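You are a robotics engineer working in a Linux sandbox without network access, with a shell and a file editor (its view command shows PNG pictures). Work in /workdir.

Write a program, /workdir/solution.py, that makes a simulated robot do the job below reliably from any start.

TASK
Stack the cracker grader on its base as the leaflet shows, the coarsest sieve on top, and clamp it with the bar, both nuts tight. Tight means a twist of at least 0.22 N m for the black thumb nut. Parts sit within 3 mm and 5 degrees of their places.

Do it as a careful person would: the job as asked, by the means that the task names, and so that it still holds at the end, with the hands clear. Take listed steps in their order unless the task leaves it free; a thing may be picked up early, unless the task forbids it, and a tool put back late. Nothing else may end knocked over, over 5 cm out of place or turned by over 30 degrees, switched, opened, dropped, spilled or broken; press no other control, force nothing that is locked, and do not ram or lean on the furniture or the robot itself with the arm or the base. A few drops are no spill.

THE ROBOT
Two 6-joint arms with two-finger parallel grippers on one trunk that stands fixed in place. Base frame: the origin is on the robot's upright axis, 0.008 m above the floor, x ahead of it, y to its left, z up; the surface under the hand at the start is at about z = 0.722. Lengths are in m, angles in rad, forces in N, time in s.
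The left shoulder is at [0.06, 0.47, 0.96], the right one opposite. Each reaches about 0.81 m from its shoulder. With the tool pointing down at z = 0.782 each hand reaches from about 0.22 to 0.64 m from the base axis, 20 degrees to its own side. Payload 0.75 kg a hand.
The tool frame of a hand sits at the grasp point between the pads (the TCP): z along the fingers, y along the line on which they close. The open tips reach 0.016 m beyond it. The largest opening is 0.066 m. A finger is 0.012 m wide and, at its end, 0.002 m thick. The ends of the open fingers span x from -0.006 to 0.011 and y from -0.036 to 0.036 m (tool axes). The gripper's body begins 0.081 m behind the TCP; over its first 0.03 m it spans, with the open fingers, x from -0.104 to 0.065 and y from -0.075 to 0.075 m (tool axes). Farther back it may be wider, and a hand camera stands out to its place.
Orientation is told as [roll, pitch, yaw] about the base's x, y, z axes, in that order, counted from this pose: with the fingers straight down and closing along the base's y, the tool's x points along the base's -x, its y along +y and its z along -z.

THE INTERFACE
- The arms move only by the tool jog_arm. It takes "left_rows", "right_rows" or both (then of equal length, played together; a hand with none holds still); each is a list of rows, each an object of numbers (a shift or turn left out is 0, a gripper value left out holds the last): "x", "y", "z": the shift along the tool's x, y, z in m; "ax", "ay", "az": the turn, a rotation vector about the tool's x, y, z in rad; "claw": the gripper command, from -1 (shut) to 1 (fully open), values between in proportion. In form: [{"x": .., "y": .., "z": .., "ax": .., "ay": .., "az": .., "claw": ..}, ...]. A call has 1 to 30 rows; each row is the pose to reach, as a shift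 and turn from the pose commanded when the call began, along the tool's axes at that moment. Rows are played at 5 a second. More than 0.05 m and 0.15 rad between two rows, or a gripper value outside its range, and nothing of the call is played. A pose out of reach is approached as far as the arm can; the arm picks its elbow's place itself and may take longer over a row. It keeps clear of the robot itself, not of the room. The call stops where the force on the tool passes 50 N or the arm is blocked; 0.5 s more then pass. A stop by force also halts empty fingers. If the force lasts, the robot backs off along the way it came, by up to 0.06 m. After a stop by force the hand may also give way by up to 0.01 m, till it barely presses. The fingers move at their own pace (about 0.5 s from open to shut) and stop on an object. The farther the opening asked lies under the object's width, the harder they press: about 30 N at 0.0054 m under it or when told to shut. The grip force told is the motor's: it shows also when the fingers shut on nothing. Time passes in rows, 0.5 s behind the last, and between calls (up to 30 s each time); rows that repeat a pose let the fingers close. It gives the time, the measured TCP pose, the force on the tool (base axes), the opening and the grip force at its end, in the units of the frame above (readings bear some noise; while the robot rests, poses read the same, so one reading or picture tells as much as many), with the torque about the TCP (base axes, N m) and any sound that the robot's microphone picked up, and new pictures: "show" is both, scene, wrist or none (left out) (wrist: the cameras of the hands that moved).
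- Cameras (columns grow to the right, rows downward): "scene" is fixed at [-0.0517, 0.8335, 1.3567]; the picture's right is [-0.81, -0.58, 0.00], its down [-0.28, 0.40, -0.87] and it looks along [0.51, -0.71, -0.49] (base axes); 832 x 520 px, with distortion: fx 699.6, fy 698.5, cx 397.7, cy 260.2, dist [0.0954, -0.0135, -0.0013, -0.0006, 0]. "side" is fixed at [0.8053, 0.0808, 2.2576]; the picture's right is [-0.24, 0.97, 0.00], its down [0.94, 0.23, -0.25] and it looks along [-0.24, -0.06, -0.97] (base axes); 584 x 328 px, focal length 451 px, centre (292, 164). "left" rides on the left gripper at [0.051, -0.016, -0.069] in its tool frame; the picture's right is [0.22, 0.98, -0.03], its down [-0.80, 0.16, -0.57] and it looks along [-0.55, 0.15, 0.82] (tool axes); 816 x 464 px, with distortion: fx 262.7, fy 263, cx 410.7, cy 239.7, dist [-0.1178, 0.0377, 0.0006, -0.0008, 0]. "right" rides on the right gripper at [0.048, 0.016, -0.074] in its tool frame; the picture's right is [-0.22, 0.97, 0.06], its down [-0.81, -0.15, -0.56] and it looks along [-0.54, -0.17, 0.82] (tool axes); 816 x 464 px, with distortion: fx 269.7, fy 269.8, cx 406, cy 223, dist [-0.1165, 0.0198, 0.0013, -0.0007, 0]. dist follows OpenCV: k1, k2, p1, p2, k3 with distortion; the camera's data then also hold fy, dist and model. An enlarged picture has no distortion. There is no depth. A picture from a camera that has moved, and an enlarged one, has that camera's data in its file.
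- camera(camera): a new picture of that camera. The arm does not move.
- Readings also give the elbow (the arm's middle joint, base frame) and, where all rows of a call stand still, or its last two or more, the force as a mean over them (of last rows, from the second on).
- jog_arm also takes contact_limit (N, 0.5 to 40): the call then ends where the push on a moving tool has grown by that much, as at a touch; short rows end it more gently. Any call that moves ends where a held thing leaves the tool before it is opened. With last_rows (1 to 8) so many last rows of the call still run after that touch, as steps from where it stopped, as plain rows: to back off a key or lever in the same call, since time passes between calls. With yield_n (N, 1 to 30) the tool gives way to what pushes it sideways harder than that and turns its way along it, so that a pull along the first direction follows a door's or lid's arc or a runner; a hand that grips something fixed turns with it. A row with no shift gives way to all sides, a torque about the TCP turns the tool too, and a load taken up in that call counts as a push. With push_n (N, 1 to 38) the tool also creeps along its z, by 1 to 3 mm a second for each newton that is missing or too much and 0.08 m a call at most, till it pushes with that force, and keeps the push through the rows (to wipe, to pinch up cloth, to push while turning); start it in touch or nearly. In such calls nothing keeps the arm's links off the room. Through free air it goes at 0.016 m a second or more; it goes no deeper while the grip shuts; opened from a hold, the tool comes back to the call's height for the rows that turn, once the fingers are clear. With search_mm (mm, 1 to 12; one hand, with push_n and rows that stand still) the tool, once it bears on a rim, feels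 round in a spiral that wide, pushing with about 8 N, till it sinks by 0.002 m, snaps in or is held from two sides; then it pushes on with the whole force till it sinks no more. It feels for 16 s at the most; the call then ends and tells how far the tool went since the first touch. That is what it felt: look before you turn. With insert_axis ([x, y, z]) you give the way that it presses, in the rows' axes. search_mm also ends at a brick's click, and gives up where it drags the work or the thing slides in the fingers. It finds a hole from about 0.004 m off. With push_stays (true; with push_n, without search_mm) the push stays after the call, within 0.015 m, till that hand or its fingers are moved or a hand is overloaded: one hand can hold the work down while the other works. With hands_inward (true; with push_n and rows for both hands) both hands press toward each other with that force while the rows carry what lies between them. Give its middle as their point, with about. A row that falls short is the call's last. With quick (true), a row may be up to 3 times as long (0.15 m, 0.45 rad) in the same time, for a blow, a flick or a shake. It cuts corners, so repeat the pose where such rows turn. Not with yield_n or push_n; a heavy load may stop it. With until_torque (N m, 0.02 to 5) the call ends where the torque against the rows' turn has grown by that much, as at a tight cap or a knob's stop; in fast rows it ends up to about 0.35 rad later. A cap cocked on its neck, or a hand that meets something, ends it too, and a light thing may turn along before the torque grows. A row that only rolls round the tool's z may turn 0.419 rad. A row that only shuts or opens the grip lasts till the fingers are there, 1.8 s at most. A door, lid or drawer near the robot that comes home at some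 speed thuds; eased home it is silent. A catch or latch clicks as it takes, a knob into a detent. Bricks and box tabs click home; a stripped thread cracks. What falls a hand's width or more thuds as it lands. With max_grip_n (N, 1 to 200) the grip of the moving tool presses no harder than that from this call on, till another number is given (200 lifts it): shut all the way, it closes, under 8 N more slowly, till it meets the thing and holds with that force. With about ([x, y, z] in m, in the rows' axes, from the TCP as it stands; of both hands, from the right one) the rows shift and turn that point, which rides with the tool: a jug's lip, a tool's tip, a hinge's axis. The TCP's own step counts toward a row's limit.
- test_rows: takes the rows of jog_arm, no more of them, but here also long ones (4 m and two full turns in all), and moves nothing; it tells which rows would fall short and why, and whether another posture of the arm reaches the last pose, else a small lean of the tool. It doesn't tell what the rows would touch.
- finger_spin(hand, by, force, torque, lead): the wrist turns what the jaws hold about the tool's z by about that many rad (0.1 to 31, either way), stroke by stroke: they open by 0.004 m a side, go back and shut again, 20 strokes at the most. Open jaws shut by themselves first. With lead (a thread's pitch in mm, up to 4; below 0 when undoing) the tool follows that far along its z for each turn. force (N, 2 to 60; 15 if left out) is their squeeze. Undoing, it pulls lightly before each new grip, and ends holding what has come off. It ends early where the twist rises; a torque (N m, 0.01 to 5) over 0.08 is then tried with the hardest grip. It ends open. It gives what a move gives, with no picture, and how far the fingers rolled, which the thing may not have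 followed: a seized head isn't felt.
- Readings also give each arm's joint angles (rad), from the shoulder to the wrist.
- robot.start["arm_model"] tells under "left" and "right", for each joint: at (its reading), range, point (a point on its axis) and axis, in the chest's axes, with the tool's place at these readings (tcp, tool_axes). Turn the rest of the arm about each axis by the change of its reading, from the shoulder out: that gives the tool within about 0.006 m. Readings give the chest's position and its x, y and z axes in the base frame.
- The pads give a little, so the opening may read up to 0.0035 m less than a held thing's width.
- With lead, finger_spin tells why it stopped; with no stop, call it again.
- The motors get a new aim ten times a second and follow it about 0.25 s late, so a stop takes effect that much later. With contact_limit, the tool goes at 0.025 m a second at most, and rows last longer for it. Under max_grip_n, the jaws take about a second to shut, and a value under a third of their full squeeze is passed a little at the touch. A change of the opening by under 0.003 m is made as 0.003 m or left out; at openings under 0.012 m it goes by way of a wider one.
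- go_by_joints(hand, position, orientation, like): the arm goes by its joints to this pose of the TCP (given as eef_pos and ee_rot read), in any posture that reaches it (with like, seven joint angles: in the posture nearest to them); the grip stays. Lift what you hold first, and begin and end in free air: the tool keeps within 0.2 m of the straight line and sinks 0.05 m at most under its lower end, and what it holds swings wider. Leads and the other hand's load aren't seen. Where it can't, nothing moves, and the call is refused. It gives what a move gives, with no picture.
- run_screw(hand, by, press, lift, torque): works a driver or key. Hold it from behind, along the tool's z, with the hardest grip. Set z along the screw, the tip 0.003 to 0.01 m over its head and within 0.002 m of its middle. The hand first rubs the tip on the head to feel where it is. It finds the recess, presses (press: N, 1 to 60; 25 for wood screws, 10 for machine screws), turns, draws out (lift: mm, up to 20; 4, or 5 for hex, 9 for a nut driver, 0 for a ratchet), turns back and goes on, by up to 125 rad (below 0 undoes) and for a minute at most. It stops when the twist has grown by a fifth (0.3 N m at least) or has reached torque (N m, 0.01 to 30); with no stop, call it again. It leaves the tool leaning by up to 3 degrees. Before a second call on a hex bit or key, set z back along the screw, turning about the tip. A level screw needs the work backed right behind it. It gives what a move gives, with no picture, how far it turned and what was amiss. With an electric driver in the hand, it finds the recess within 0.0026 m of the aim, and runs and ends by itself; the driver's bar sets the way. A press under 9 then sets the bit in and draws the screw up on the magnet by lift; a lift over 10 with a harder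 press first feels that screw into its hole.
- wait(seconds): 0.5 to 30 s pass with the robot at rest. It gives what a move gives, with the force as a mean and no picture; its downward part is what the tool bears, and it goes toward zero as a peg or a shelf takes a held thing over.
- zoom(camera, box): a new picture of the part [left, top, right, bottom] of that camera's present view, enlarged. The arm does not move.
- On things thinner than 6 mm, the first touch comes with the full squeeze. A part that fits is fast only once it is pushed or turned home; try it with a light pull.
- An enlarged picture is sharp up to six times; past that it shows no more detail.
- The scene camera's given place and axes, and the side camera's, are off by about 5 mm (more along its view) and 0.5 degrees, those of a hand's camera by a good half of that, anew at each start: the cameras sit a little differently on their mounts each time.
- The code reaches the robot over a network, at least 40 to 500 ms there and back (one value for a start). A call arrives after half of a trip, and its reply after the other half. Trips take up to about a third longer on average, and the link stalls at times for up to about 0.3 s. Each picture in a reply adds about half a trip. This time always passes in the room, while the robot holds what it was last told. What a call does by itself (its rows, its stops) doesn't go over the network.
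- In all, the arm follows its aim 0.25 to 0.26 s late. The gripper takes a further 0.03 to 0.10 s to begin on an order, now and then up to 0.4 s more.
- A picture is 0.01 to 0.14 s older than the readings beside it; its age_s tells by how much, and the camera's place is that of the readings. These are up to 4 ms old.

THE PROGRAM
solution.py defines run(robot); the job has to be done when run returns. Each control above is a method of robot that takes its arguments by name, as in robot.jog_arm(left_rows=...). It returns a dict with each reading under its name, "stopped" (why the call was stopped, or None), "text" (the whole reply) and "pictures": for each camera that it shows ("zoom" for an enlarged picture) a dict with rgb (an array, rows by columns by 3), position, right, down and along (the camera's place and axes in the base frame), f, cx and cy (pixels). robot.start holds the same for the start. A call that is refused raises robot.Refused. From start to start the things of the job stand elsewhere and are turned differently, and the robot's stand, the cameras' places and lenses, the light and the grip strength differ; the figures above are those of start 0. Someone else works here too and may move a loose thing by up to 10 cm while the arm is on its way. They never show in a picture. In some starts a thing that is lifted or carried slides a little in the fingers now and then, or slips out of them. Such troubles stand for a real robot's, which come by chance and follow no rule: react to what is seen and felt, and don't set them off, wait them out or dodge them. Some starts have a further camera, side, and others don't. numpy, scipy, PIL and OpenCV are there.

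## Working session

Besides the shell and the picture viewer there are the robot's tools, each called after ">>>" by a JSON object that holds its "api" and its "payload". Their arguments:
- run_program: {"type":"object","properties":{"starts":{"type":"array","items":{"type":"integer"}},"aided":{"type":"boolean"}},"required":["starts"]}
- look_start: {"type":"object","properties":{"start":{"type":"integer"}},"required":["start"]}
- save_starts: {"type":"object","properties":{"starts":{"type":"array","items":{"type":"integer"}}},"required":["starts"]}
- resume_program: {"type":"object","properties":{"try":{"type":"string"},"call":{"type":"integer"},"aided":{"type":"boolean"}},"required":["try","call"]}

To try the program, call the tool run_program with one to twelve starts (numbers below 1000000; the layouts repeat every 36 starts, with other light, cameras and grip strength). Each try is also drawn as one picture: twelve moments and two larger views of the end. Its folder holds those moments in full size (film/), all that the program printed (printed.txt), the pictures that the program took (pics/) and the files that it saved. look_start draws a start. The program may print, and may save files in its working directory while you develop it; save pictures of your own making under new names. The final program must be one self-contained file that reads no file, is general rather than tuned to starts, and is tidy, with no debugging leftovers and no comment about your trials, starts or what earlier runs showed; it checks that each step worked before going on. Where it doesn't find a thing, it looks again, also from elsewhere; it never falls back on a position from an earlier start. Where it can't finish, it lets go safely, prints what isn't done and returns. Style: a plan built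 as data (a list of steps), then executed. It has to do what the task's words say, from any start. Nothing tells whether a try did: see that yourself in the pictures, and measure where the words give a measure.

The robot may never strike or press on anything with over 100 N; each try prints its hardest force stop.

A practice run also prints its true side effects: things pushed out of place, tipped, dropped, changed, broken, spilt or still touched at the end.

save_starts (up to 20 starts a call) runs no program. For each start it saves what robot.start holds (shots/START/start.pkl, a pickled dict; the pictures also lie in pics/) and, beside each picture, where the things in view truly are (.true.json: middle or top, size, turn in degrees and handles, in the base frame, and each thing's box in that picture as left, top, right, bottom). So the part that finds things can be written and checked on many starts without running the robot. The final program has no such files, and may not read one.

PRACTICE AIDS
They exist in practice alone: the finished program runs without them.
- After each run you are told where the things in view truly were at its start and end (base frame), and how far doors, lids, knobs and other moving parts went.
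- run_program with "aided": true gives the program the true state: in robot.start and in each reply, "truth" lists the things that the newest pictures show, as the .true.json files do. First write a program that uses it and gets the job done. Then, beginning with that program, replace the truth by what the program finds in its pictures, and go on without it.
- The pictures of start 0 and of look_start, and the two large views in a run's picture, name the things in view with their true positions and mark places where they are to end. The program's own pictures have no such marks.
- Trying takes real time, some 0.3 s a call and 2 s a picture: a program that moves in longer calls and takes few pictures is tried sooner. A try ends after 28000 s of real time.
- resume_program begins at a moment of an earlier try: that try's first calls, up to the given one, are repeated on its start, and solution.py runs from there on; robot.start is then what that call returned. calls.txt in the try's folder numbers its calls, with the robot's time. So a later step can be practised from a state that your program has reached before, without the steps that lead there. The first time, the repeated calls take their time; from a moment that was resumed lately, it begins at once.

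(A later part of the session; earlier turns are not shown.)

>>> {"api": "run_program", "payload": {"starts": [37,76,113,153,194,231,269,310,351,388,398,435], "aided": true}}

```text
start 37: the program ran to its end; ended at 104 s after 50 calls; force stops 0; side effects: none; picture: runs/019_start37/film.png
truly, at the start (base frame, m): grader base middle [0.441, 0.096, 0.843], turned 91.0 degrees; crumb pan middle [0.678, 0.444, 0.758], turned -178.0 degrees; fine sieve middle [0.615, -0.31, 0.76], turned -11.0 degrees; medium sieve middle [0.439, 0.44, 0.76], turned 63.0 degrees; coarse sieve middle [0.471, 0.294, 0.76], turned 176.0 degrees; grader lid middle [0.534, -0.111, 0.756], turned -6.0 degrees; clamp bar middle [0.384, -0.177, 0.748], turned 89.0 degrees; black thumb nut middle [0.499, -0.208, 0.749], turned 95.0 degrees; black thumb nut middle [0.44, -0.222, 0.749], turned 175.0 degrees; grader parts board middle [0.517, 0.373, 0.737], turned -85.0 degrees; grader parts board middle [0.482, -0.18, 0.737], turned -92.0 degrees; grader leaflet middle [0.792, 0.043, 0.866], turned -95.0 degrees
truly, at the end (base frame, m): grader base middle [0.441, 0.096, 0.843], turned 91.0 degrees; crumb pan middle [0.678, 0.444, 0.758], turned -178.0 degrees; fine sieve middle [0.615, -0.31, 0.76], turned -11.0 degrees; medium sieve middle [0.439, 0.44, 0.76], turned 63.0 degrees; coarse sieve middle [0.471, 0.294, 0.76], turned 176.0 degrees; grader lid middle [0.534, -0.111, 0.756], turned -6.0 degrees; clamp bar middle [0.384, -0.177, 0.748], turned 89.0 degrees; black thumb nut middle [0.499, -0.208, 0.749], turned 95.0 degrees; black thumb nut middle [0.44, -0.222, 0.749], turned 175.0 degrees; brown mailer front wall middle [0.399, -0.584, 0.735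], turned to 0.0 degrees (shut 90.0, open 0.0); brown mailer left front ear middle [0.478, -0.491, 0.735], turned to -0.0 degrees (shut 90.0, open 0.0); brown mailer right front ear middle [0.322, -0.679, 0.735], turned to -0.0 degrees (shut 90.0, open 0.0); brown mailer middle [0.467, -0.64, 0.735], turned -130.0 degrees; grader parts board middle [0.517, 0.373, 0.737], turned -85.0 degrees; brown mailer left outer wall middle [0.547, -0.544, 0.735], turned to 0.0 degrees (shut 90.0, open 0.0); brown mailer left wall top middle [0.566, -0.521, 0.735], turned to 0.0 degrees (shut 90.0, open 0.0)
truly, parts that move: brown mailer front wall turns from 90 (shut) to 0 (open) degrees: 0 at the start, 0 to 0 on the way, 0 at the end; brown mailer left front ear turns from 90 (shut) to 0 (open) degrees: -0 at the start, -0 to -0 on the way, -0 at the end; brown mailer right front ear turns from 90 (shut) to 0 (open) degrees: -0 at the start, -0 to -0 on the way, -0 at the end; brown mailer left outer wall turns from 90 (shut) to 0 (open) degrees: 0 at the start, 0 to 0 on the way, 0 at the end; brown mailer left wall top turns from 90 (shut) to 0 (open) degrees: 0 at the start, 0 to 0 on the way, 0 at the end; brown mailer right outer wall turns from 90 (shut) to 0 (open) degrees: 0 at the start, 0 to 0 on the way, 0 at the end; brown mailer left inner wall turns from 90 (shut) to 0 (open) degrees: 0 at the start, 0 to 0 on the way, 0 at the end; brown mailer left back ear turns from 90 (shut) to 0 (open) degrees: 0 at the start, 0 to 0 on the way, 0 at the end

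start 76: the program ran to its end; ended at 107 s after 52 calls; force stops 0; side effects: none; picture: runs/019_start76/film.png
truly, at the start (base frame, m): grader base middle [0.51, -0.051, 0.829], turned -122.0 degrees; crumb pan middle [0.587, -0.415, 0.752], turned -27.0 degrees; medium sieve middle [0.365, 0.335, 0.754], turned -52.0 degrees; fine sieve middle [0.579, 0.326, 0.751], turned 80.0 degrees; coarse sieve middle [0.362, 0.146, 0.754], turned 125.0 degrees; grader lid middle [0.527, -0.253, 0.749], turned 132.0 degrees; clamp bar middle [0.347, -0.307, 0.742], turned 89.0 degrees; black thumb nut middle [0.354, -0.149, 0.735], turned -151.0 degrees; black thumb nut middle [0.43, -0.385, 0.743], turned -81.0 degrees; grader parts board middle [0.418, 0.243, 0.732], turned -90.0 degrees; grader parts board middle [0.442, -0.334, 0.732], turned -98.0 degrees
truly, at the end (base frame, m): grader base middle [0.51, -0.051, 0.829], turned -122.0 degrees; crumb pan middle [0.587, -0.415, 0.752], turned -27.0 degrees; medium sieve middle [0.365, 0.335, 0.754], turned -52.0 degrees; fine sieve middle [0.579, 0.326, 0.751], turned 80.0 degrees; coarse sieve middle [0.362, 0.146, 0.754], turned 125.0 degrees; grader lid middle [0.527, -0.253, 0.749], turned 132.0 degrees; clamp bar middle [0.347, -0.307, 0.742], turned 89.0 degrees; black thumb nut middle [0.354, -0.149, 0.735], turned -151.0 degrees; black thumb nut middle [0.43, -0.385, 0.743], turned -81.0 degrees; brown mailer left inner wall middle [0.33, -0.592, 0.73], turned to 0.0 degrees (shut 90.0, open 0.0); brown mailer left wall top middle [0.334, -0.621, 0.73], turned to 0.0 degrees (shut 90.0, open 0.0); brown mailer left outer wall middle [0.338, -0.651, 0.73], turned to 0.0 degrees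 (shut 90.0, open 0.0); brown mailer left back ear middle [0.424, -0.642, 0.73], turned to 0.0 degrees (shut 90.0, open 0.0); brown mailer left front ear middle [0.252, -0.665, 0.73], turned to -0.0 degrees (shut 90.0, open 0.0); grader parts board middle [0.442, -0.334, 0.732], turned -98.0 degrees; brown mailer left lid wing middle [0.515, -0.645, 0.73], turned to 0.0 degrees (shut 90.0, open 0.0)
truly, parts that move: brown mailer left inner wall turns from 90 (shut) to 0 (open) degrees: 0 at the start, 0 to 0 on the way, 0 at the end; brown mailer left wall top turns from 90 (shut) to 0 (open) degrees: 0 at the start, 0 to 0 on the way, 0 at the end; brown mailer left outer wall turns from 90 (shut) to 0 (open) degrees: 0 at the start, 0 to 0 on the way, 0 at the end; brown mailer left back ear turns from 90 (shut) to 0 (open) degrees: 0 at the start, 0 to 0 on the way, 0 at the end; brown mailer left front ear turns from 90 (shut) to 0 (open) degrees: -0 at the start, -0 to -0 on the way, -0 at the end; brown mailer left lid wing turns from 90 (shut) to 0 (open) degrees: 0 at the start, 0 to 0 on the way, 0 at the end; brown mailer back wall turns from 90 (shut) to 0 (open) degrees: -0 at the start, -0 to -0 on the way, -0 at the end; brown mailer lid turns from 90 (shut) to 0 (open) degrees: -0 at the start, -0 to -0 on the way, -0 at the end

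start 113: the program ran to its end; ended at 95 s after 51 calls; force stops 0; side effects: none; picture: runs/019_start113/film.png
truly, at the start (base frame, m): grader base middle [0.489, 0.142, 0.832], turned -61.0 degrees; crumb pan middle [0.549, 0.472, 0.755], turned 69.0 degrees; medium sieve middle [0.493, -0.066, 0.756], turned -39.0 degrees; fine sieve middle [0.501, -0.316, 0.756], turned -67.0 degrees; coarse sieve middle [0.353, 0.327, 0.756], turned 112.0 degrees; grader lid middle [0.333, 0.485, 0.752], turned 117.0 degrees; clamp bar middle [0.287, -0.109, 0.745], turned -85.0 degrees; black thumb nut middle [0.491, -0.2, 0.746], turned 37.0 degrees; black thumb nut middle [0.38, -0.218, 0.746], turned 15.0 degrees; grader parts board middle [0.423, -0.176, 0.736], turned -83.0 degrees; grader parts board middle [0.403, 0.413, 0.736], turned -83.0 degrees; grader leaflet middle [0.727, 0.12, 0.865], turned -85.0 degrees; brown mailer left inner wall middle [0.311, -0.421, 0.733], turned to 0.0 degrees (shut 90.0, open 0.0); brown mailer left wall top middle [0.322, -0.449, 0.733], turned to 0.0 degrees (shut 90.0, open 0.0); brown mailer left back ear middle [0.415, -0.448, 0.733], turned to 0.0 degrees (shut 90.0, open 0.0); brown mailer left outer wall middle [0.333, -0.476, 0.733], turned to 0.0 degrees (shut 90.0, open 0.0)
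truly, at the end (base frame, m): grader base middle [0.489, 0.142, 0.832], turned -61.0 degrees; crumb pan middle [0.549, 0.472, 0.755], turned 69.0 degrees; medium sieve middle [0.493, -0.066, 0.756], turned -39.0 degrees; fine sieve middle [0.501, -0.316, 0.756], turned -67.0 degrees; coarse sieve middle [0.353, 0.327, 0.756], turned 112.0 degrees; grader lid middle [0.333, 0.485, 0.752], turned 117.0 degrees; clamp bar middle [0.287, -0.109, 0.745], turned -85.0 degrees; black thumb nut middle [0.491, -0.2, 0.746], turned 37.0 degrees; black thumb nut middle [0.38, -0.218, 0.746], turned 15.0 degrees; brown mailer left outer wall middle [0.333, -0.476, 0.733], turned to 0.0 degrees (shut 90.0, open 0.0); brown mailer left wall top middle [0.322, -0.449, 0.733], turned to 0.0 degrees (shut 90.0, open 0.0); brown mailer left front ear middle [0.253, -0.511, 0.733], turned to -0.0 degrees (shut 90.0, open 0.0); brown mailer left inner wall middle [0.311, -0.421, 0.733], turned to 0.0 degrees (shut 90.0, open 0.0); brown mailer left back ear middle [0.415, -0.448, 0.733], turned to 0.0 degrees (shut 90.0, open 0.0); brown mailer middle [0.379, -0.593, 0.733], turned -69.0 degrees; grader parts board middle [0.403, 0.413, 0.736], turned -83.0 degrees
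truly, parts that move: brown mailer left inner wall turns from 90 (shut) to 0 (open) degrees: 0 at the start, 0 to 0 on the way, 0 at the end; brown mailer left wall top turns from 90 (shut) to 0 (open) degrees: 0 at the start, 0 to 0 on the way, 0 at the end; brown mailer left back ear turns from 90 (shut) to 0 (open) degrees: 0 at the start, 0 to 0 on the way, 0 at the end; brown mailer left outer wall turns from 90 (shut) to 0 (open) degrees: 0 at the start, 0 to 0 on the way, 0 at the end; brown mailer left lid wing turns from 90 (shut) to 0 (open) degrees: 0 at the start, 0 to 0 on the way, 0 at the end; brown mailer left front ear turns from 90 (shut) to 0 (open) degrees: -0 at the start, -0 to -0 on the way, -0 at the end; brown mailer front wall turns from 90 (shut) to 0 (open) degrees: 0 at the start, 0 to 0 on the way, 0 at the end; brown mailer back wall turns from 90 (shut) to 0 (open) degrees: -0 at the start, -0 to -0 on the way, -0 at the end

start 153: the program ran to its end; ended at 96 s after 52 calls; force stops 0; side effects: none; picture: runs/019_start153/film.png
truly, at the start (base frame, m): grader base middle [0.483, 0.036, 0.83], turned 104.0 degrees; crumb pan middle [0.44, 0.417, 0.757], turned -36.0 degrees; medium sieve middle [0.618, 0.439, 0.757], turned -152.0 degrees; fine sieve middle [0.745, -0.306, 0.757], turned 19.0 degrees; coarse sieve middle [0.466, 0.27, 0.757], turned -162.0 degrees; grader lid middle [0.639, -0.149, 0.753], turned -16.0 degrees; clamp bar middle [0.508, -0.265, 0.746], turned -83.0 degrees; black thumb nut middle [0.464, -0.123, 0.747], turned -114.0 degrees; black thumb nut middle [0.567, -0.293, 0.747], turned 44.0 degrees; grader parts board middle [0.589, -0.233, 0.737], turned -82.0 degrees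; grader parts board middle [0.525, 0.347, 0.737], turned -80.0 degrees
truly, at the end (base frame, m): grader base middle [0.483, 0.036, 0.83], turned 104.0 degrees; crumb pan middle [0.44, 0.417, 0.757], turned -36.0 degrees; medium sieve middle [0.618, 0.439, 0.757], turned -152.0 degrees; fine sieve middle [0.745, -0.306, 0.757], turned 19.0 degrees; coarse sieve middle [0.466, 0.27, 0.757], turned -162.0 degrees; grader lid middle [0.639, -0.149, 0.753], turned -16.0 degrees; clamp bar middle [0.508, -0.265, 0.746], turned -83.0 degrees; black thumb nut middle [0.464, -0.123, 0.747], turned -114.0 degrees; black thumb nut middle [0.567, -0.293, 0.747], turned 44.0 degrees; brown mailer left front ear middle [0.455, -0.61, 0.734], turned to -0.0 degrees (shut 90.0, open 0.0); brown mailer left inner wall middle [0.515, -0.522, 0.734], turned to 0.0 degrees (shut 90.0, open 0.0); brown mailer left wall top middle [0.525, -0.55, 0.734], turned to 0.0 degrees (shut 90.0, open 0.0); brown mailer left outer wall middle [0.535, -0.578, 0.734], turned to 0.0 degrees (shut 90.0, open 0.0); grader parts board middle [0.525, 0.347, 0.737], turned -80.0 degrees; brown mailer front wall middle [0.496, -0.725, 0.734], turned to 0.0 degrees (shut 90.0, open 0.0); brown mailer left back ear middle [0.618, -0.551, 0.734], turned to 0.0 degrees (shut 90.0, open 0.0)
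truly, parts that move: brown mailer left front ear turns from 90 (shut) to 0 (open) degrees: -0 at the start, -0 to -0 on the way, -0 at the end; brown mailer left inner wall turns from 90 (shut) to 0 (open) degrees: 0 at the start, 0 to 0 on the way, 0 at the end; brown mailer left wall top turns from 90 (shut) to 0 (open) degrees: 0 at the start, 0 to 0 on the way, 0 at the end; brown mailer left outer wall turns from 90 (shut) to 0 (open) degrees: 0 at the start, 0 to 0 on the way, 0 at the end; brown mailer front wall turns from 90 (shut) to 0 (open) degrees: 0 at the start, 0 to 0 on the way, 0 at the end; brown mailer left back ear turns from 90 (shut) to 0 (open) degrees: 0 at the start, 0 to 0 on the way, 0 at the end; brown mailer left lid wing turns from 90 (shut) to 0 (open) degrees: 0 at the start, 0 to 0 on the way, 0 at the end

start 194: the program ran to its end; ended at 99 s after 52 calls; force stops 0; side effects: none; picture: runs/019_start194/film.png
truly, at the start (base frame, m): grader base middle [0.412, 0.351, 0.826], turned -173.0 degrees; crumb pan middle [0.514, 0.688, 0.746], turned -19.0 degrees; fine sieve middle [0.506, 0.114, 0.746], turned 6.0 degrees; medium sieve middle [0.289, 0.694, 0.746], turned 154.0 degrees; coarse sieve middle [0.501, -0.043, 0.746], turned 118.0 degrees; grader lid middle [0.321, 0.536, 0.742], turned 83.0 degrees; clamp bar middle [0.329, 0.012, 0.735], turned 96.0 degrees; black thumb nut middle [0.327, 0.19, 0.728], turned 58.0 degrees; black thumb nut middle [0.405, -0.009, 0.735], turned 98.0 degrees; grader leaflet middle [0.73, 0.225, 0.854], turned -86.0 degrees; grader parts board middle [0.432, 0.039, 0.725], turned -85.0 degrees; grader parts board middle [0.38, 0.614, 0.725], turned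 -90.0 degrees; brown mailer left front ear middle [0.297, -0.25, 0.722], turned to -0.0 degrees (shut 90.0, open 0.0); brown mailer left inner wall middle [0.404, -0.242, 0.722], turned to 0.0 degrees (shut 90.0, open 0.0); brown mailer left wall top middle [0.388, -0.267, 0.722], turned to 0.0 degrees (shut 90.0, open 0.0); brown mailer left outer wall middle [0.373, -0.292, 0.722], turned to 0.0 degrees (shut 90.0, open 0.0)
truly, at the end (base frame, m): grader base middle [0.412, 0.351, 0.826], turned -173.0 degrees; crumb pan middle [0.514, 0.688, 0.746], turned -19.0 degrees; fine sieve middle [0.506, 0.114, 0.746], turned 6.0 degrees; medium sieve middle [0.289, 0.694, 0.746], turned 154.0 degrees; coarse sieve middle [0.501, -0.043, 0.746], turned 118.0 degrees; grader lid middle [0.321, 0.536, 0.742], turned 83.0 degrees; clamp bar middle [0.329, 0.012, 0.735], turned 96.0 degrees; black thumb nut middle [0.327, 0.19, 0.728], turned 58.0 degrees; black thumb nut middle [0.405, -0.009, 0.735], turned 98.0 degrees; brown mailer right back ear middle [0.318, -0.548, 0.722], turned to 0.0 degrees (shut 90.0, open 0.0); cracker sample box middle [0.378, -0.686, 0.776], turned 81.0 degrees; brown mailer back wall middle [0.383, -0.445, 0.722], turned to -0.0 degrees (shut 90.0, open 0.0); brown mailer right outer wall middle [0.242, -0.506, 0.722], turned to 0.0 degrees (shut 90.0, open 0.0); brown mailer middle [0.308, -0.399, 0.722], turned -121.0 degrees; brown mailer right wall top middle [0.227, -0.531, 0.722], turned to 0.0 degrees (shut 90.0, open 0.0); brown mailer right lid wing middle [0.403, -0.582, 0.722], turned to 0.0 degrees (shut 90.0, open 0.0)
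truly, parts that move: brown mailer left front ear turns from 90 (shut) to 0 (open) degrees: -0 at the start, -0 to -0 on the way, -0 at the end; brown mailer left inner wall turns from 90 (shut) to 0 (open) degrees: 0 at the start, 0 to 0 on the way, 0 at the end; brown mailer left wall top turns from 90 (shut) to 0 (open) degrees: 0 at the start, 0 to 0 on the way, 0 at the end; brown mailer left outer wall turns from 90 (shut) to 0 (open) degrees: 0 at the start, 0 to 0 on the way, 0 at the end; brown mailer right back ear turns from 90 (shut) to 0 (open) degrees: 0 at the start, 0 to 0 on the way, 0 at the end; brown mailer back wall turns from 90 (shut) to 0 (open) degrees: -0 at the start, -0 to -0 on the way, -0 at the end; brown mailer right outer wall turns from 90 (shut) to 0 (open) degrees: 0 at the start, 0 to 0 on the way, 0 at the end; brown mailer right wall top turns from 90 (shut) to 0 (open) degrees: 0 at the start, 0 to 0 on the way, 0 at the end

start 231: the program ran to its end; ended at 97 s after 51 calls; force stops 0; side effects: none; picture: runs/019_start231/film.png
truly, at the start (base frame, m): grader base middle [0.499, 0.195, 0.834], turned 10.0 degrees; crumb pan middle [0.476, 0.539, 0.751], turned -21.0 degrees; fine sieve middle [0.561, -0.205, 0.751], turned -48.0 degrees; medium sieve middle [0.332, 0.549, 0.751], turned -161.0 degrees; coarse sieve middle [0.374, 0.384, 0.751], turned 136.0 degrees; grader lid middle [0.505, -0.041, 0.746], turned 147.0 degrees; clamp bar middle [0.301, 0.04, 0.739], turned -99.0 degrees; black thumb nut middle [0.411, -0.062, 0.739], turned 70.0 degrees; black thumb nut middle [0.385, -0.174, 0.739], turned 37.0 degrees; grader parts board middle [0.43, -0.098, 0.728], turned -89.0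 degrees; brown mailer left lid wing middle [0.446, -0.345, 0.726], turned to 0.0 degrees (shut 90.0, open 0.0); grader parts board middle [0.418, 0.475, 0.728], turned -88.0 degrees; brown mailer left back ear middle [0.387, -0.415, 0.726], turned to 0.0 degrees (shut 90.0, open 0.0); brown mailer tuck flap middle [0.579, -0.33, 0.726], turned to -0.0 degrees (shut 90.0, open 0.0)
truly, at the end (base frame, m): grader base middle [0.499, 0.195, 0.834], turned 10.0 degrees; crumb pan middle [0.476, 0.539, 0.751], turned -21.0 degrees; fine sieve middle [0.561, -0.205, 0.751], turned -48.0 degrees; medium sieve middle [0.332, 0.549, 0.751], turned -161.0 degrees; coarse sieve middle [0.374, 0.384, 0.751], turned 136.0 degrees; grader lid middle [0.505, -0.041, 0.746], turned 147.0 degrees; clamp bar middle [0.301, 0.04, 0.739], turned -99.0 degrees; black thumb nut middle [0.411, -0.062, 0.739], turned 70.0 degrees; black thumb nut middle [0.385, -0.174, 0.739], turned 37.0 degrees; brown mailer left outer wall middle [0.341, -0.488, 0.726], turned to 0.0 degrees (shut 90.0, open 0.0); brown mailer left wall top middle [0.315, -0.473, 0.726], turned to 0.0 degrees (shut 90.0, open 0.0); brown mailer left inner wall middle [0.29, -0.458, 0.726], turned to 0.0 degrees (shut 90.0, open 0.0); brown mailer left front ear middle [0.299, -0.564, 0.726], turned to -0.0 degrees (shut 90.0, open 0.0); grader parts board middle [0.418, 0.475, 0.728], turned -88.0 degrees; brown mailer left back ear middle [0.387, -0.415, 0.726], turned to 0.0 degrees (shut 90.0, open 0.0); brown mailer middle [0.448, -0.551, 0.726], turned -30.0 degrees
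truly, parts that move: brown mailer left lid wing turns from 90 (shut) to 0 (open) degrees: 0 at the start, 0 to 0 on the way, 0 at the end; brown mailer left back ear turns from 90 (shut) to 0 (open) degrees: 0 at the start, 0 to 0 on the way, 0 at the end; brown mailer tuck flap turns from 90 (shut) to 0 (open) degrees: -0 at the start, -0 to -0 on the way, -0 at the end; brown mailer left outer wall turns from 90 (shut) to 0 (open) degrees: 0 at the start, 0 to 0 on the way, 0 at the end; brown mailer left wall top turns from 90 (shut) to 0 (open) degrees: 0 at the start, 0 to 0 on the way, 0 at the end; brown mailer left inner wall turns from 90 (shut) to 0 (open) degrees: 0 at the start, 0 to 0 on the way, 0 at the end; brown mailer left front ear turns from 90 (shut) to 0 (open) degrees: -0 at the start, -0 to -0 on the way, -0 at the end; brown mailer front wall turns from 90 (shut) to 0 (open) degrees: 0 at the start, 0 to 0 on the way, 0 at the end

start 269: the program ran to its end; ended at 114 s after 50 calls; force stops 0; side effects: none; picture: runs/019_start269/film.png
truly, at the start (base frame, m): grader base middle [0.414, 0.209, 0.845], turned 0.0 degrees; crumb pan middle [0.326, 0.536, 0.763], turned -67.0 degrees; fine sieve middle [0.648, -0.203, 0.763], turned -141.0 degrees; medium sieve middle [0.475, 0.582, 0.763], turned 131.0 degrees; coarse sieve middle [0.578, -0.044, 0.763], turned 159.0 degrees; grader lid middle [0.394, 0.375, 0.758], turned -119.0 degrees; clamp bar middle [0.419, -0.125, 0.751], turned 83.0 degrees; black thumb nut middle [0.432, -0.005, 0.751], turned 10.0 degrees; black thumb nut middle [0.463, -0.195, 0.751], turned 101.0 degrees; grader parts board middle [0.515, -0.118, 0.741], turned -82.0 degrees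; brown mailer left front ear middle [0.511, -0.387, 0.738], turned to -0.0 degrees (shut 90.0, open 0.0)
truly, at the end (base frame, m): grader base middle [0.414, 0.209, 0.845], turned 0.0 degrees; crumb pan middle [0.326, 0.536, 0.763], turned -67.0 degrees; fine sieve middle [0.648, -0.203, 0.763], turned -141.0 degrees; medium sieve middle [0.475, 0.582, 0.763], turned 131.0 degrees; coarse sieve middle [0.578, -0.044, 0.763], turned 159.0 degrees; grader lid middle [0.394, 0.375, 0.758], turned -119.0 degrees; clamp bar middle [0.419, -0.125, 0.751], turned 83.0 degrees; black thumb nut middle [0.432, -0.005, 0.751], turned 10.0 degrees; black thumb nut middle [0.463, -0.195, 0.751], turned 101.0 degrees; grader parts board middle [0.414, 0.477, 0.741], turned -78.0 degrees; brown mailer right front ear middle [0.363, -0.581, 0.738], turned to -0.0 degrees (shut 90.0, open 0.0); brown mailer front wall middle [0.436, -0.483, 0.738], turned to 0.0 degrees (shut 90.0, open 0.0); brown mailer right outer wall middle [0.43, -0.636, 0.738], turned to 0.0 degrees (shut 90.0, open 0.0); brown mailer middle [0.506, -0.536, 0.738], turned -127.0 degrees; brown mailer right wall top middle [0.412, -0.66, 0.738], turned to 0.0 degrees (shut 90.0, open 0.0); brown mailer right inner wall middle [0.394, -0.683, 0.738], turned to 0.0 degrees (shut 90.0, open 0.0)
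truly, parts that move: brown mailer left front ear turns from 90 (shut) to 0 (open) degrees: -0 at the start, -0 to -0 on the way, -0 at the end; brown mailer right front ear turns from 90 (shut) to 0 (open) degrees: -0 at the start, -0 to -0 on the way, -0 at the end; brown mailer front wall turns from 90 (shut) to 0 (open) degrees: 0 at the start, 0 to 0 on the way, 0 at the end; brown mailer right outer wall turns from 90 (shut) to 0 (open) degrees: 0 at the start, 0 to 0 on the way, 0 at the end; brown mailer right wall top turns from 90 (shut) to 0 (open) degrees: 0 at the start, 0 to 0 on the way, 0 at the end; brown mailer right inner wall turns from 90 (shut) to 0 (open) degrees: 0 at the start, 0 to 0 on the way, 0 at the end; brown mailer left outer wall turns from 90 (shut) to 0 (open) degrees: 0 at the start, 0 to 0 on the way, 0 at the end; brown mailer left wall top turns from 90 (shut) to 0 (open) degrees: 0 at the start, 0 to 0 on the way, 0 at the end

start 310: the program ran to its end; ended at 106 s after 51 calls; force stops 0; side effects: none; picture: runs/019_start310/film.png
truly, at the start (base frame, m): grader base middle [0.371, 0.074, 0.829], turned -4.0 degrees; crumb pan middle [0.446, -0.108, 0.751], turned 125.0 degrees; medium sieve middle [0.337, 0.319, 0.751], turned 40.0 degrees; fine sieve middle [0.57, -0.312, 0.749], turned 165.0 degrees; coarse sieve middle [0.509, 0.459, 0.751], turned -140.0 degrees; grader lid middle [0.322, 0.473, 0.746], turned -140.0 degrees; clamp bar middle [0.308, -0.119, 0.739], turned -111.0 degrees; black thumb nut middle [0.472, -0.207, 0.739], turned -47.0 degrees; black thumb nut middle [0.35, -0.247, 0.739], turned -52.0 degrees; grader parts board middle [0.408, 0.378, 0.729], turned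 -95.0 degrees; grader parts board middle [0.399, -0.192, 0.729], turned -84.0 degrees; grader leaflet middle [0.761, 0.184, 0.857], turned -85.0 degrees
truly, at the end (base frame, m): grader base middle [0.371, 0.074, 0.829], turned -4.0 degrees; crumb pan middle [0.446, -0.108, 0.751], turned 125.0 degrees; medium sieve middle [0.337, 0.319, 0.751], turned 40.0 degrees; fine sieve middle [0.57, -0.312, 0.749], turned 165.0 degrees; coarse sieve middle [0.509, 0.459, 0.751], turned -140.0 degrees; grader lid middle [0.322, 0.473, 0.746], turned -140.0 degrees; clamp bar middle [0.308, -0.119, 0.739], turned -111.0 degrees; black thumb nut middle [0.472, -0.207, 0.739], turned -47.0 degrees; black thumb nut middle [0.35, -0.247, 0.739], turned -52.0 degrees; brown mailer left outer wall middle [0.374, -0.477, 0.726], turned to 0.0 degrees (shut 90.0, open 0.0); brown mailer left front ear middle [0.292, -0.451, 0.726], turned to -0.0 degrees (shut 90.0, open 0.0); brown mailer left wall top middle [0.384, -0.449, 0.726], turned to 0.0 degrees (shut 90.0, open 0.0); brown mailer left inner wall middle [0.394, -0.421, 0.726], turned to 0.0 degrees (shut 90.0, open 0.0); brown mailer middle [0.332, -0.595, 0.726], turned -110.0 degrees; brown mailer front wall middle [0.25, -0.565, 0.726], turned to 0.0 degrees (shut 90.0, open 0.0); brown mailer left back ear middle [0.455, -0.509, 0.726], turned to 0.0 degrees (shut 90.0, open 0.0)
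truly, parts that move: brown mailer left outer wall turns from 90 (shut) to 0 (open) degrees: 0 at the start, 0 to 0 on the way, 0 at the end; brown mailer left front ear turns from 90 (shut) to 0 (open) degrees: -0 at the start, -0 to -0 on the way, -0 at the end; brown mailer left wall top turns from 90 (shut) to 0 (open) degrees: 0 at the start, 0 to 0 on the way, 0 at the end; brown mailer left inner wall turns from 90 (shut) to 0 (open) degrees: 0 at the start, 0 to 0 on the way, 0 at the end; brown mailer front wall turns from 90 (shut) to 0 (open) degrees: 0 at the start, 0 to 0 on the way, 0 at the end; brown mailer left back ear turns from 90 (shut) to 0 (open) degrees: 0 at the start, 0 to 0 on the way, 0 at the end; brown mailer back wall turns from 90 (shut) to 0 (open) degrees: -0 at the start, -0 to -0 on the way, -0 at the end; brown mailer left lid wing turns from 90 (shut) to 0 (open) degrees: 0 at the start, 0 to 0 on the way, 0 at the end

start 351: the program ran to its end; ended at 107 s after 52 calls; force stops 0; side effects: none; picture: runs/019_start351/film.png
truly, at the start (base frame, m): grader base middle [0.543, 0.004, 0.818], turned -40.0 degrees; crumb pan middle [0.642, 0.365, 0.747], turned 63.0 degrees; fine sieve middle [0.49, 0.224, 0.747], turned 170.0 degrees; medium sieve middle [0.587, -0.395, 0.747], turned -128.0 degrees; coarse sieve middle [0.444, 0.385, 0.747], turned 81.0 degrees; grader lid middle [0.551, -0.18, 0.743], turned -5.0 degrees; clamp bar middle [0.364, -0.263, 0.737], turned 85.0 degrees; black thumb nut middle [0.44, -0.155, 0.737], turned 157.0 degrees; black thumb nut middle [0.423, -0.357, 0.737], turned -180.0 degrees; grader parts board middle [0.513, 0.307, 0.727], turned -88.0 degrees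; grader parts board middle [0.493, -0.277, 0.727], turned -90.0 degrees
truly, at the end (base frame, m): grader base middle [0.543, 0.004, 0.818], turned -40.0 degrees; crumb pan middle [0.642, 0.365, 0.747], turned 63.0 degrees; fine sieve middle [0.49, 0.224, 0.747], turned 170.0 degrees; medium sieve middle [0.587, -0.395, 0.747], turned -128.0 degrees; coarse sieve middle [0.444, 0.385, 0.747], turned 81.0 degrees; grader lid middle [0.551, -0.18, 0.743], turned -5.0 degrees; clamp bar middle [0.364, -0.263, 0.737], turned 85.0 degrees; black thumb nut middle [0.44, -0.155, 0.737], turned 157.0 degrees; black thumb nut middle [0.423, -0.357, 0.737], turned -180.0 degrees; brown mailer left inner wall middle [0.329, -0.61, 0.724], turned to 0.0 degrees (shut 90.0, open 0.0); brown mailer left wall top middle [0.347, -0.633, 0.724], turned to 0.0 degrees (shut 90.0, open 0.0); brown mailer left back ear middle [0.435, -0.603, 0.724], turned to 0.0 degrees (shut 90.0, open 0.0); brown mailer left outer wall middle [0.366, -0.656, 0.724], turned to 0.0 degrees (shut 90.0, open 0.0); brown mailer left lid wing middle [0.515, -0.559, 0.724], turned to 0.0 degrees (shut 90.0, open 0.0); brown mailer left front ear middle [0.301, -0.713, 0.724], turned to -0.0 degrees (shut 90.0, open 0.0); grader parts board middle [0.513, 0.307, 0.727], turned -88.0 degrees
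truly, parts that move: brown mailer left inner wall turns from 90 (shut) to 0 (open) degrees: 0 at the start, 0 to 0 on the way, 0 at the end; brown mailer left wall top turns from 90 (shut) to 0 (open) degrees: 0 at the start, 0 to 0 on the way, 0 at the end; brown mailer left back ear turns from 90 (shut) to 0 (open) degrees: 0 at the start, 0 to 0 on the way, 0 at the end; brown mailer left outer wall turns from 90 (shut) to 0 (open) degrees: 0 at the start, 0 to 0 on the way, 0 at the end; brown mailer left lid wing turns from 90 (shut) to 0 (open) degrees: 0 at the start, 0 to 0 on the way, 0 at the end; brown mailer left front ear turns from 90 (shut) to 0 (open) degrees: -0 at the start, -0 to -0 on the way, -0 at the end; brown mailer back wall turns from 90 (shut) to 0 (open) degrees: -0 at the start, -0 to -0 on the way, -0 at the end; brown mailer lid turns from 90 (shut) to 0 (open) degrees: -0 at the start, -0 to -0 on the way, -0 at the end

start 388: the program ran to its end; ended at 93 s after 50 calls; force stops 0; side effects: none; picture: runs/019_start388/film.png
truly, at the start (base frame, m): grader base middle [0.512, 0.15, 0.829], turned -79.0 degrees; crumb pan middle [0.618, -0.298, 0.754], turned -90.0 degrees; fine sieve middle [0.393, 0.321, 0.754], turned 103.0 degrees; medium sieve middle [0.611, -0.13, 0.754], turned 133.0 degrees; coarse sieve middle [0.379, 0.489, 0.754], turned -86.0 degrees; grader lid middle [0.575, 0.496, 0.749], turned 152.0 degrees; clamp bar middle [0.406, -0.182, 0.742], turned 90.0 degrees; black thumb nut middle [0.395, 0.032, 0.734], turned -69.0 degrees; black thumb nut middle [0.49, -0.26, 0.743], turned -4.0 degrees; grader parts board middle [0.458, 0.42, 0.732], turned -86.0 degrees; grader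 parts board middle [0.537, -0.175, 0.732], turned -90.0 degrees; brown mailer left front ear middle [0.527, -0.384, 0.729], turned to -0.0 degrees (shut 90.0, open 0.0)
truly, at the end (base frame, m): grader base middle [0.512, 0.15, 0.829], turned -79.0 degrees; crumb pan middle [0.618, -0.298, 0.754], turned -90.0 degrees; fine sieve middle [0.393, 0.321, 0.754], turned 103.0 degrees; medium sieve middle [0.611, -0.13, 0.754], turned 133.0 degrees; coarse sieve middle [0.379, 0.489, 0.754], turned -86.0 degrees; grader lid middle [0.575, 0.496, 0.749], turned 152.0 degrees; clamp bar middle [0.406, -0.182, 0.742], turned 90.0 degrees; black thumb nut middle [0.395, 0.032, 0.734], turned -69.0 degrees; black thumb nut middle [0.49, -0.26, 0.743], turned -4.0 degrees; brown mailer right front ear middle [0.337, -0.538, 0.729], turned to -0.0 degrees (shut 90.0, open 0.0); brown mailer front wall middle [0.431, -0.46, 0.729], turned to 0.0 degrees (shut 90.0, open 0.0); brown mailer right outer wall middle [0.389, -0.607, 0.729], turned to 0.0 degrees (shut 90.0, open 0.0); brown mailer right wall top middle [0.366, -0.626, 0.729], turned to 0.0 degrees (shut 90.0, open 0.0); grader parts board middle [0.458, 0.42, 0.732], turned -86.0 degrees; brown mailer right inner wall middle [0.343, -0.644, 0.729], turned to 0.0 degrees (shut 90.0, open 0.0); brown mailer middle [0.486, -0.528, 0.729], turned -141.0 degrees
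truly, parts that move: brown mailer left front ear turns from 90 (shut) to 0 (open) degrees: -0 at the start, -0 to -0 on the way, -0 at the end; brown mailer right front ear turns from 90 (shut) to 0 (open) degrees: -0 at the start, -0 to -0 on the way, -0 at the end; brown mailer front wall turns from 90 (shut) to 0 (open) degrees: 0 at the start, 0 to 0 on the way, 0 at the end; brown mailer right outer wall turns from 90 (shut) to 0 (open) degrees: 0 at the start, 0 to 0 on the way, 0 at the end; brown mailer right wall top turns from 90 (shut) to 0 (open) degrees: 0 at the start, 0 to 0 on the way, 0 at the end; brown mailer right inner wall turns from 90 (shut) to 0 (open) degrees: 0 at the start, 0 to 0 on the way, 0 at the end; brown mailer right back ear turns from 90 (shut) to 0 (open) degrees: 0 at the start, 0 to 0 on the way, 0 at the end; brown mailer left outer wall turns from 90 (shut) to 0 (open) degrees: 0 at the start, 0 to 0 on the way, 0 at the end

start 398: the program ran to its end; ended at 100 s after 50 calls; force stops 0; side effects: none; picture: runs/019_start398/film.png
truly, at the start (base frame, m): grader base middle [0.434, -0.102, 0.842], turned -146.0 degrees; crumb pan middle [0.487, -0.382, 0.763], turned 37.0 degrees; fine sieve middle [0.504, -0.542, 0.763], turned -1.0 degrees; medium sieve middle [0.374, 0.095, 0.763], turned -106.0 degrees; coarse sieve middle [0.373, 0.262, 0.763], turned -60.0 degrees; grader lid middle [0.558, 0.25, 0.759], turned -28.0 degrees; clamp bar middle [0.323, -0.445, 0.752], turned 77.0 degrees; black thumb nut middle [0.385, -0.358, 0.752], turned -35.0 degrees; black thumb nut middle [0.389, -0.489, 0.752], turned 13.0 degrees; grader parts board middle [0.417, -0.444, 0.742], turned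 -91.0 degrees; grader parts board middle [0.435, 0.181, 0.742], turned -91.0 degrees; brown mailer left inner wall middle [0.39, -0.674, 0.739], turned to 0.0 degrees (shut 90.0, open 0.0); brown mailer left front ear middle [0.284, -0.69, 0.739], turned to -0.0 degrees (shut 90.0, open 0.0); brown mailer left wall top middle [0.376, -0.7, 0.739], turned to 0.0 degrees (shut 90.0, open 0.0); brown mailer left outer wall middle [0.363, -0.727, 0.739], turned to 0.0 degrees (shut 90.0, open 0.0)
truly, at the end (base frame, m): grader base middle [0.434, -0.102, 0.842], turned -146.0 degrees; crumb pan middle [0.487, -0.382, 0.763], turned 37.0 degrees; fine sieve middle [0.504, -0.542, 0.763], turned -1.0 degrees; medium sieve middle [0.374, 0.095, 0.763], turned -106.0 degrees; coarse sieve middle [0.373, 0.262, 0.763], turned -60.0 degrees; grader lid middle [0.558, 0.25, 0.759], turned -28.0 degrees; clamp bar middle [0.323, -0.445, 0.752], turned 77.0 degrees; black thumb nut middle [0.385, -0.358, 0.752], turned -35.0 degrees; black thumb nut middle [0.389, -0.489, 0.752], turned 13.0 degrees; grader parts board middle [0.417, -0.444, 0.742], turned -91.0 degrees; brown mailer left inner wall middle [0.39, -0.674, 0.739], turned to 0.0 degrees (shut 90.0, open 0.0); brown mailer left front ear middle [0.284, -0.69, 0.739], turned to -0.0 degrees (shut 90.0, open 0.0); brown mailer left wall top middle [0.376, -0.7, 0.739], turned to 0.0 degrees (shut 90.0, open 0.0); brown mailer left outer wall middle [0.363, -0.727, 0.739], turned to 0.0 degrees (shut 90.0, open 0.0); brown mailer left back ear middle [0.439, -0.769, 0.739], turned to 0.0 degrees (shut 90.0, open 0.0)
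truly, parts that move: brown mailer left inner wall turns from 90 (shut) to 0 (open) degrees: 0 at the start, 0 to 0 on the way, 0 at the end; brown mailer left front ear turns from 90 (shut) to 0 (open) degrees: -0 at the start, -0 to -0 on the way, -0 at the end; brown mailer left wall top turns from 90 (shut) to 0 (open) degrees: 0 at the start, 0 to 0 on the way, 0 at the end; brown mailer left outer wall turns from 90 (shut) to 0 (open) degrees: 0 at the start, 0 to 0 on the way, 0 at the end; brown mailer left back ear turns from 90 (shut) to 0 (open) degrees: 0 at the start, 0 to 0 on the way, 0 at the end; brown mailer front wall turns from 90 (shut) to 0 (open) degrees: 0 at the start, 0 to 0 on the way, 0 at the end; brown mailer left lid wing turns from 90 (shut) to 0 (open) degrees: 0 at the start, 0 to 0 on the way, 0 at the end

start 435: the program ran to its end; ended at 96 s after 52 calls; force stops 0; side effects: none; picture: runs/019_start435/film.png
truly, at the start (base frame, m): grader base middle [0.364, -0.101, 0.819], turned -5.0 degrees; crumb pan middle [0.501, 0.325, 0.748], turned -49.0 degrees; fine sieve middle [0.317, 0.313, 0.748], turned 147.0 degrees; medium sieve middle [0.406, 0.121, 0.748], turned -144.0 degrees; coarse sieve middle [0.501, -0.281, 0.748], turned 112.0 degrees; grader lid middle [0.577, -0.5, 0.744], turned 127.0 degrees; clamp bar middle [0.34, -0.334, 0.737], turned 94.0 degrees; black thumb nut middle [0.376, -0.252, 0.738], turned -144.0 degrees; black thumb nut middle [0.409, -0.398, 0.738], turned 132.0 degrees; grader parts board middle [0.44, -0.352, 0.728], turned -89.0 degrees; grader parts board middle [0.418, 0.235, 0.728], turned -89.0 degrees; brown mailer left lid wing middle [0.485, -0.562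, 0.725], turned to 0.0 degrees (shut 90.0, open 0.0); brown mailer left back ear middle [0.411, -0.615, 0.725], turned to 0.0 degrees (shut 90.0, open 0.0); brown mailer left inner wall middle [0.306, -0.634, 0.725], turned to 0.0 degrees (shut 90.0, open 0.0); grader leaflet middle [0.755, 0.027, 0.857], turned -79.0 degrees; brown mailer left wall top middle [0.327, -0.654, 0.725], turned to 0.0 degrees (shut 90.0, open 0.0)
truly, at the end (base frame, m): grader base middle [0.364, -0.101, 0.819], turned -5.0 degrees; crumb pan middle [0.501, 0.325, 0.748], turned -49.0 degrees; fine sieve middle [0.317, 0.313, 0.748], turned 147.0 degrees; medium sieve middle [0.406, 0.121, 0.748], turned -144.0 degrees; coarse sieve middle [0.501, -0.281, 0.748], turned 112.0 degrees; grader lid middle [0.577, -0.5, 0.744], turned 127.0 degrees; clamp bar middle [0.34, -0.334, 0.737], turned 94.0 degrees; black thumb nut middle [0.376, -0.252, 0.738], turned -144.0 degrees; black thumb nut middle [0.409, -0.398, 0.738], turned 132.0 degrees; brown mailer left inner wall middle [0.306, -0.634, 0.725], turned to 0.0 degrees (shut 90.0, open 0.0); brown mailer left back ear middle [0.411, -0.615, 0.725], turned to 0.0 degrees (shut 90.0, open 0.0); brown mailer left wall top middle [0.327, -0.654, 0.725], turned to 0.0 degrees (shut 90.0, open 0.0); brown mailer left lid wing middle [0.485, -0.562, 0.725], turned to 0.0 degrees (shut 90.0, open 0.0); grader parts board middle [0.44, -0.352, 0.728], turned -89.0 degrees; brown mailer left outer wall middle [0.348, -0.675, 0.725], turned to 0.0 degrees (shut 90.0, open 0.0); brown mailer left front ear middle [0.29, -0.739, 0.725], turned to -0.0 degrees (shut 90.0, open 0.0)
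truly, parts that move: brown mailer left lid wing turns from 90 (shut) to 0 (open) degrees: 0 at the start, 0 to 0 on the way, 0 at the end; brown mailer left back ear turns from 90 (shut) to 0 (open) degrees: 0 at the start, 0 to 0 on the way, 0 at the end; brown mailer left inner wall turns from 90 (shut) to 0 (open) degrees: 0 at the start, 0 to 0 on the way, 0 at the end; brown mailer left wall top turns from 90 (shut) to 0 (open) degrees: 0 at the start, 0 to 0 on the way, 0 at the end; brown mailer left outer wall turns from 90 (shut) to 0 (open) degrees: 0 at the start, 0 to 0 on the way, 0 at the end; brown mailer left front ear turns from 90 (shut) to 0 (open) degrees: -0 at the start, -0 to -0 on the way, -0 at the end; brown mailer back wall turns from 90 (shut) to 0 (open) degrees: -0 at the start, -0 to -0 on the way, -0 at the end; brown mailer lid turns from 90 (shut) to 0 (open) degrees: -0 at the start, -0 to -0 on the way, -0 at the end
```

```bash
cd /workdir; tail -qn1 runs/019*/log.txt
```

```text
real time 63.161728382110596 cpu 0.758805759
real time 68.22953510284424 cpu 0.699642023
real time 69.7775309085846 cpu 0.707627428
real time 68.75246739387512 cpu 0.709009773
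real time 77.10642218589783 cpu 0.695574507
real time 73.62262892723083 cpu 0.716489246
real time 74.05364203453064 cpu 0.714230182
real time 68.42826318740845 cpu 0.738314451
real time 62.28766083717346 cpu 0.739755012
real time 71.17030644416809 cpu 0.743994678
real time 62.94334363937378 cpu 0.721311011
real time 74.0363655090332 cpu 0.724069473
```

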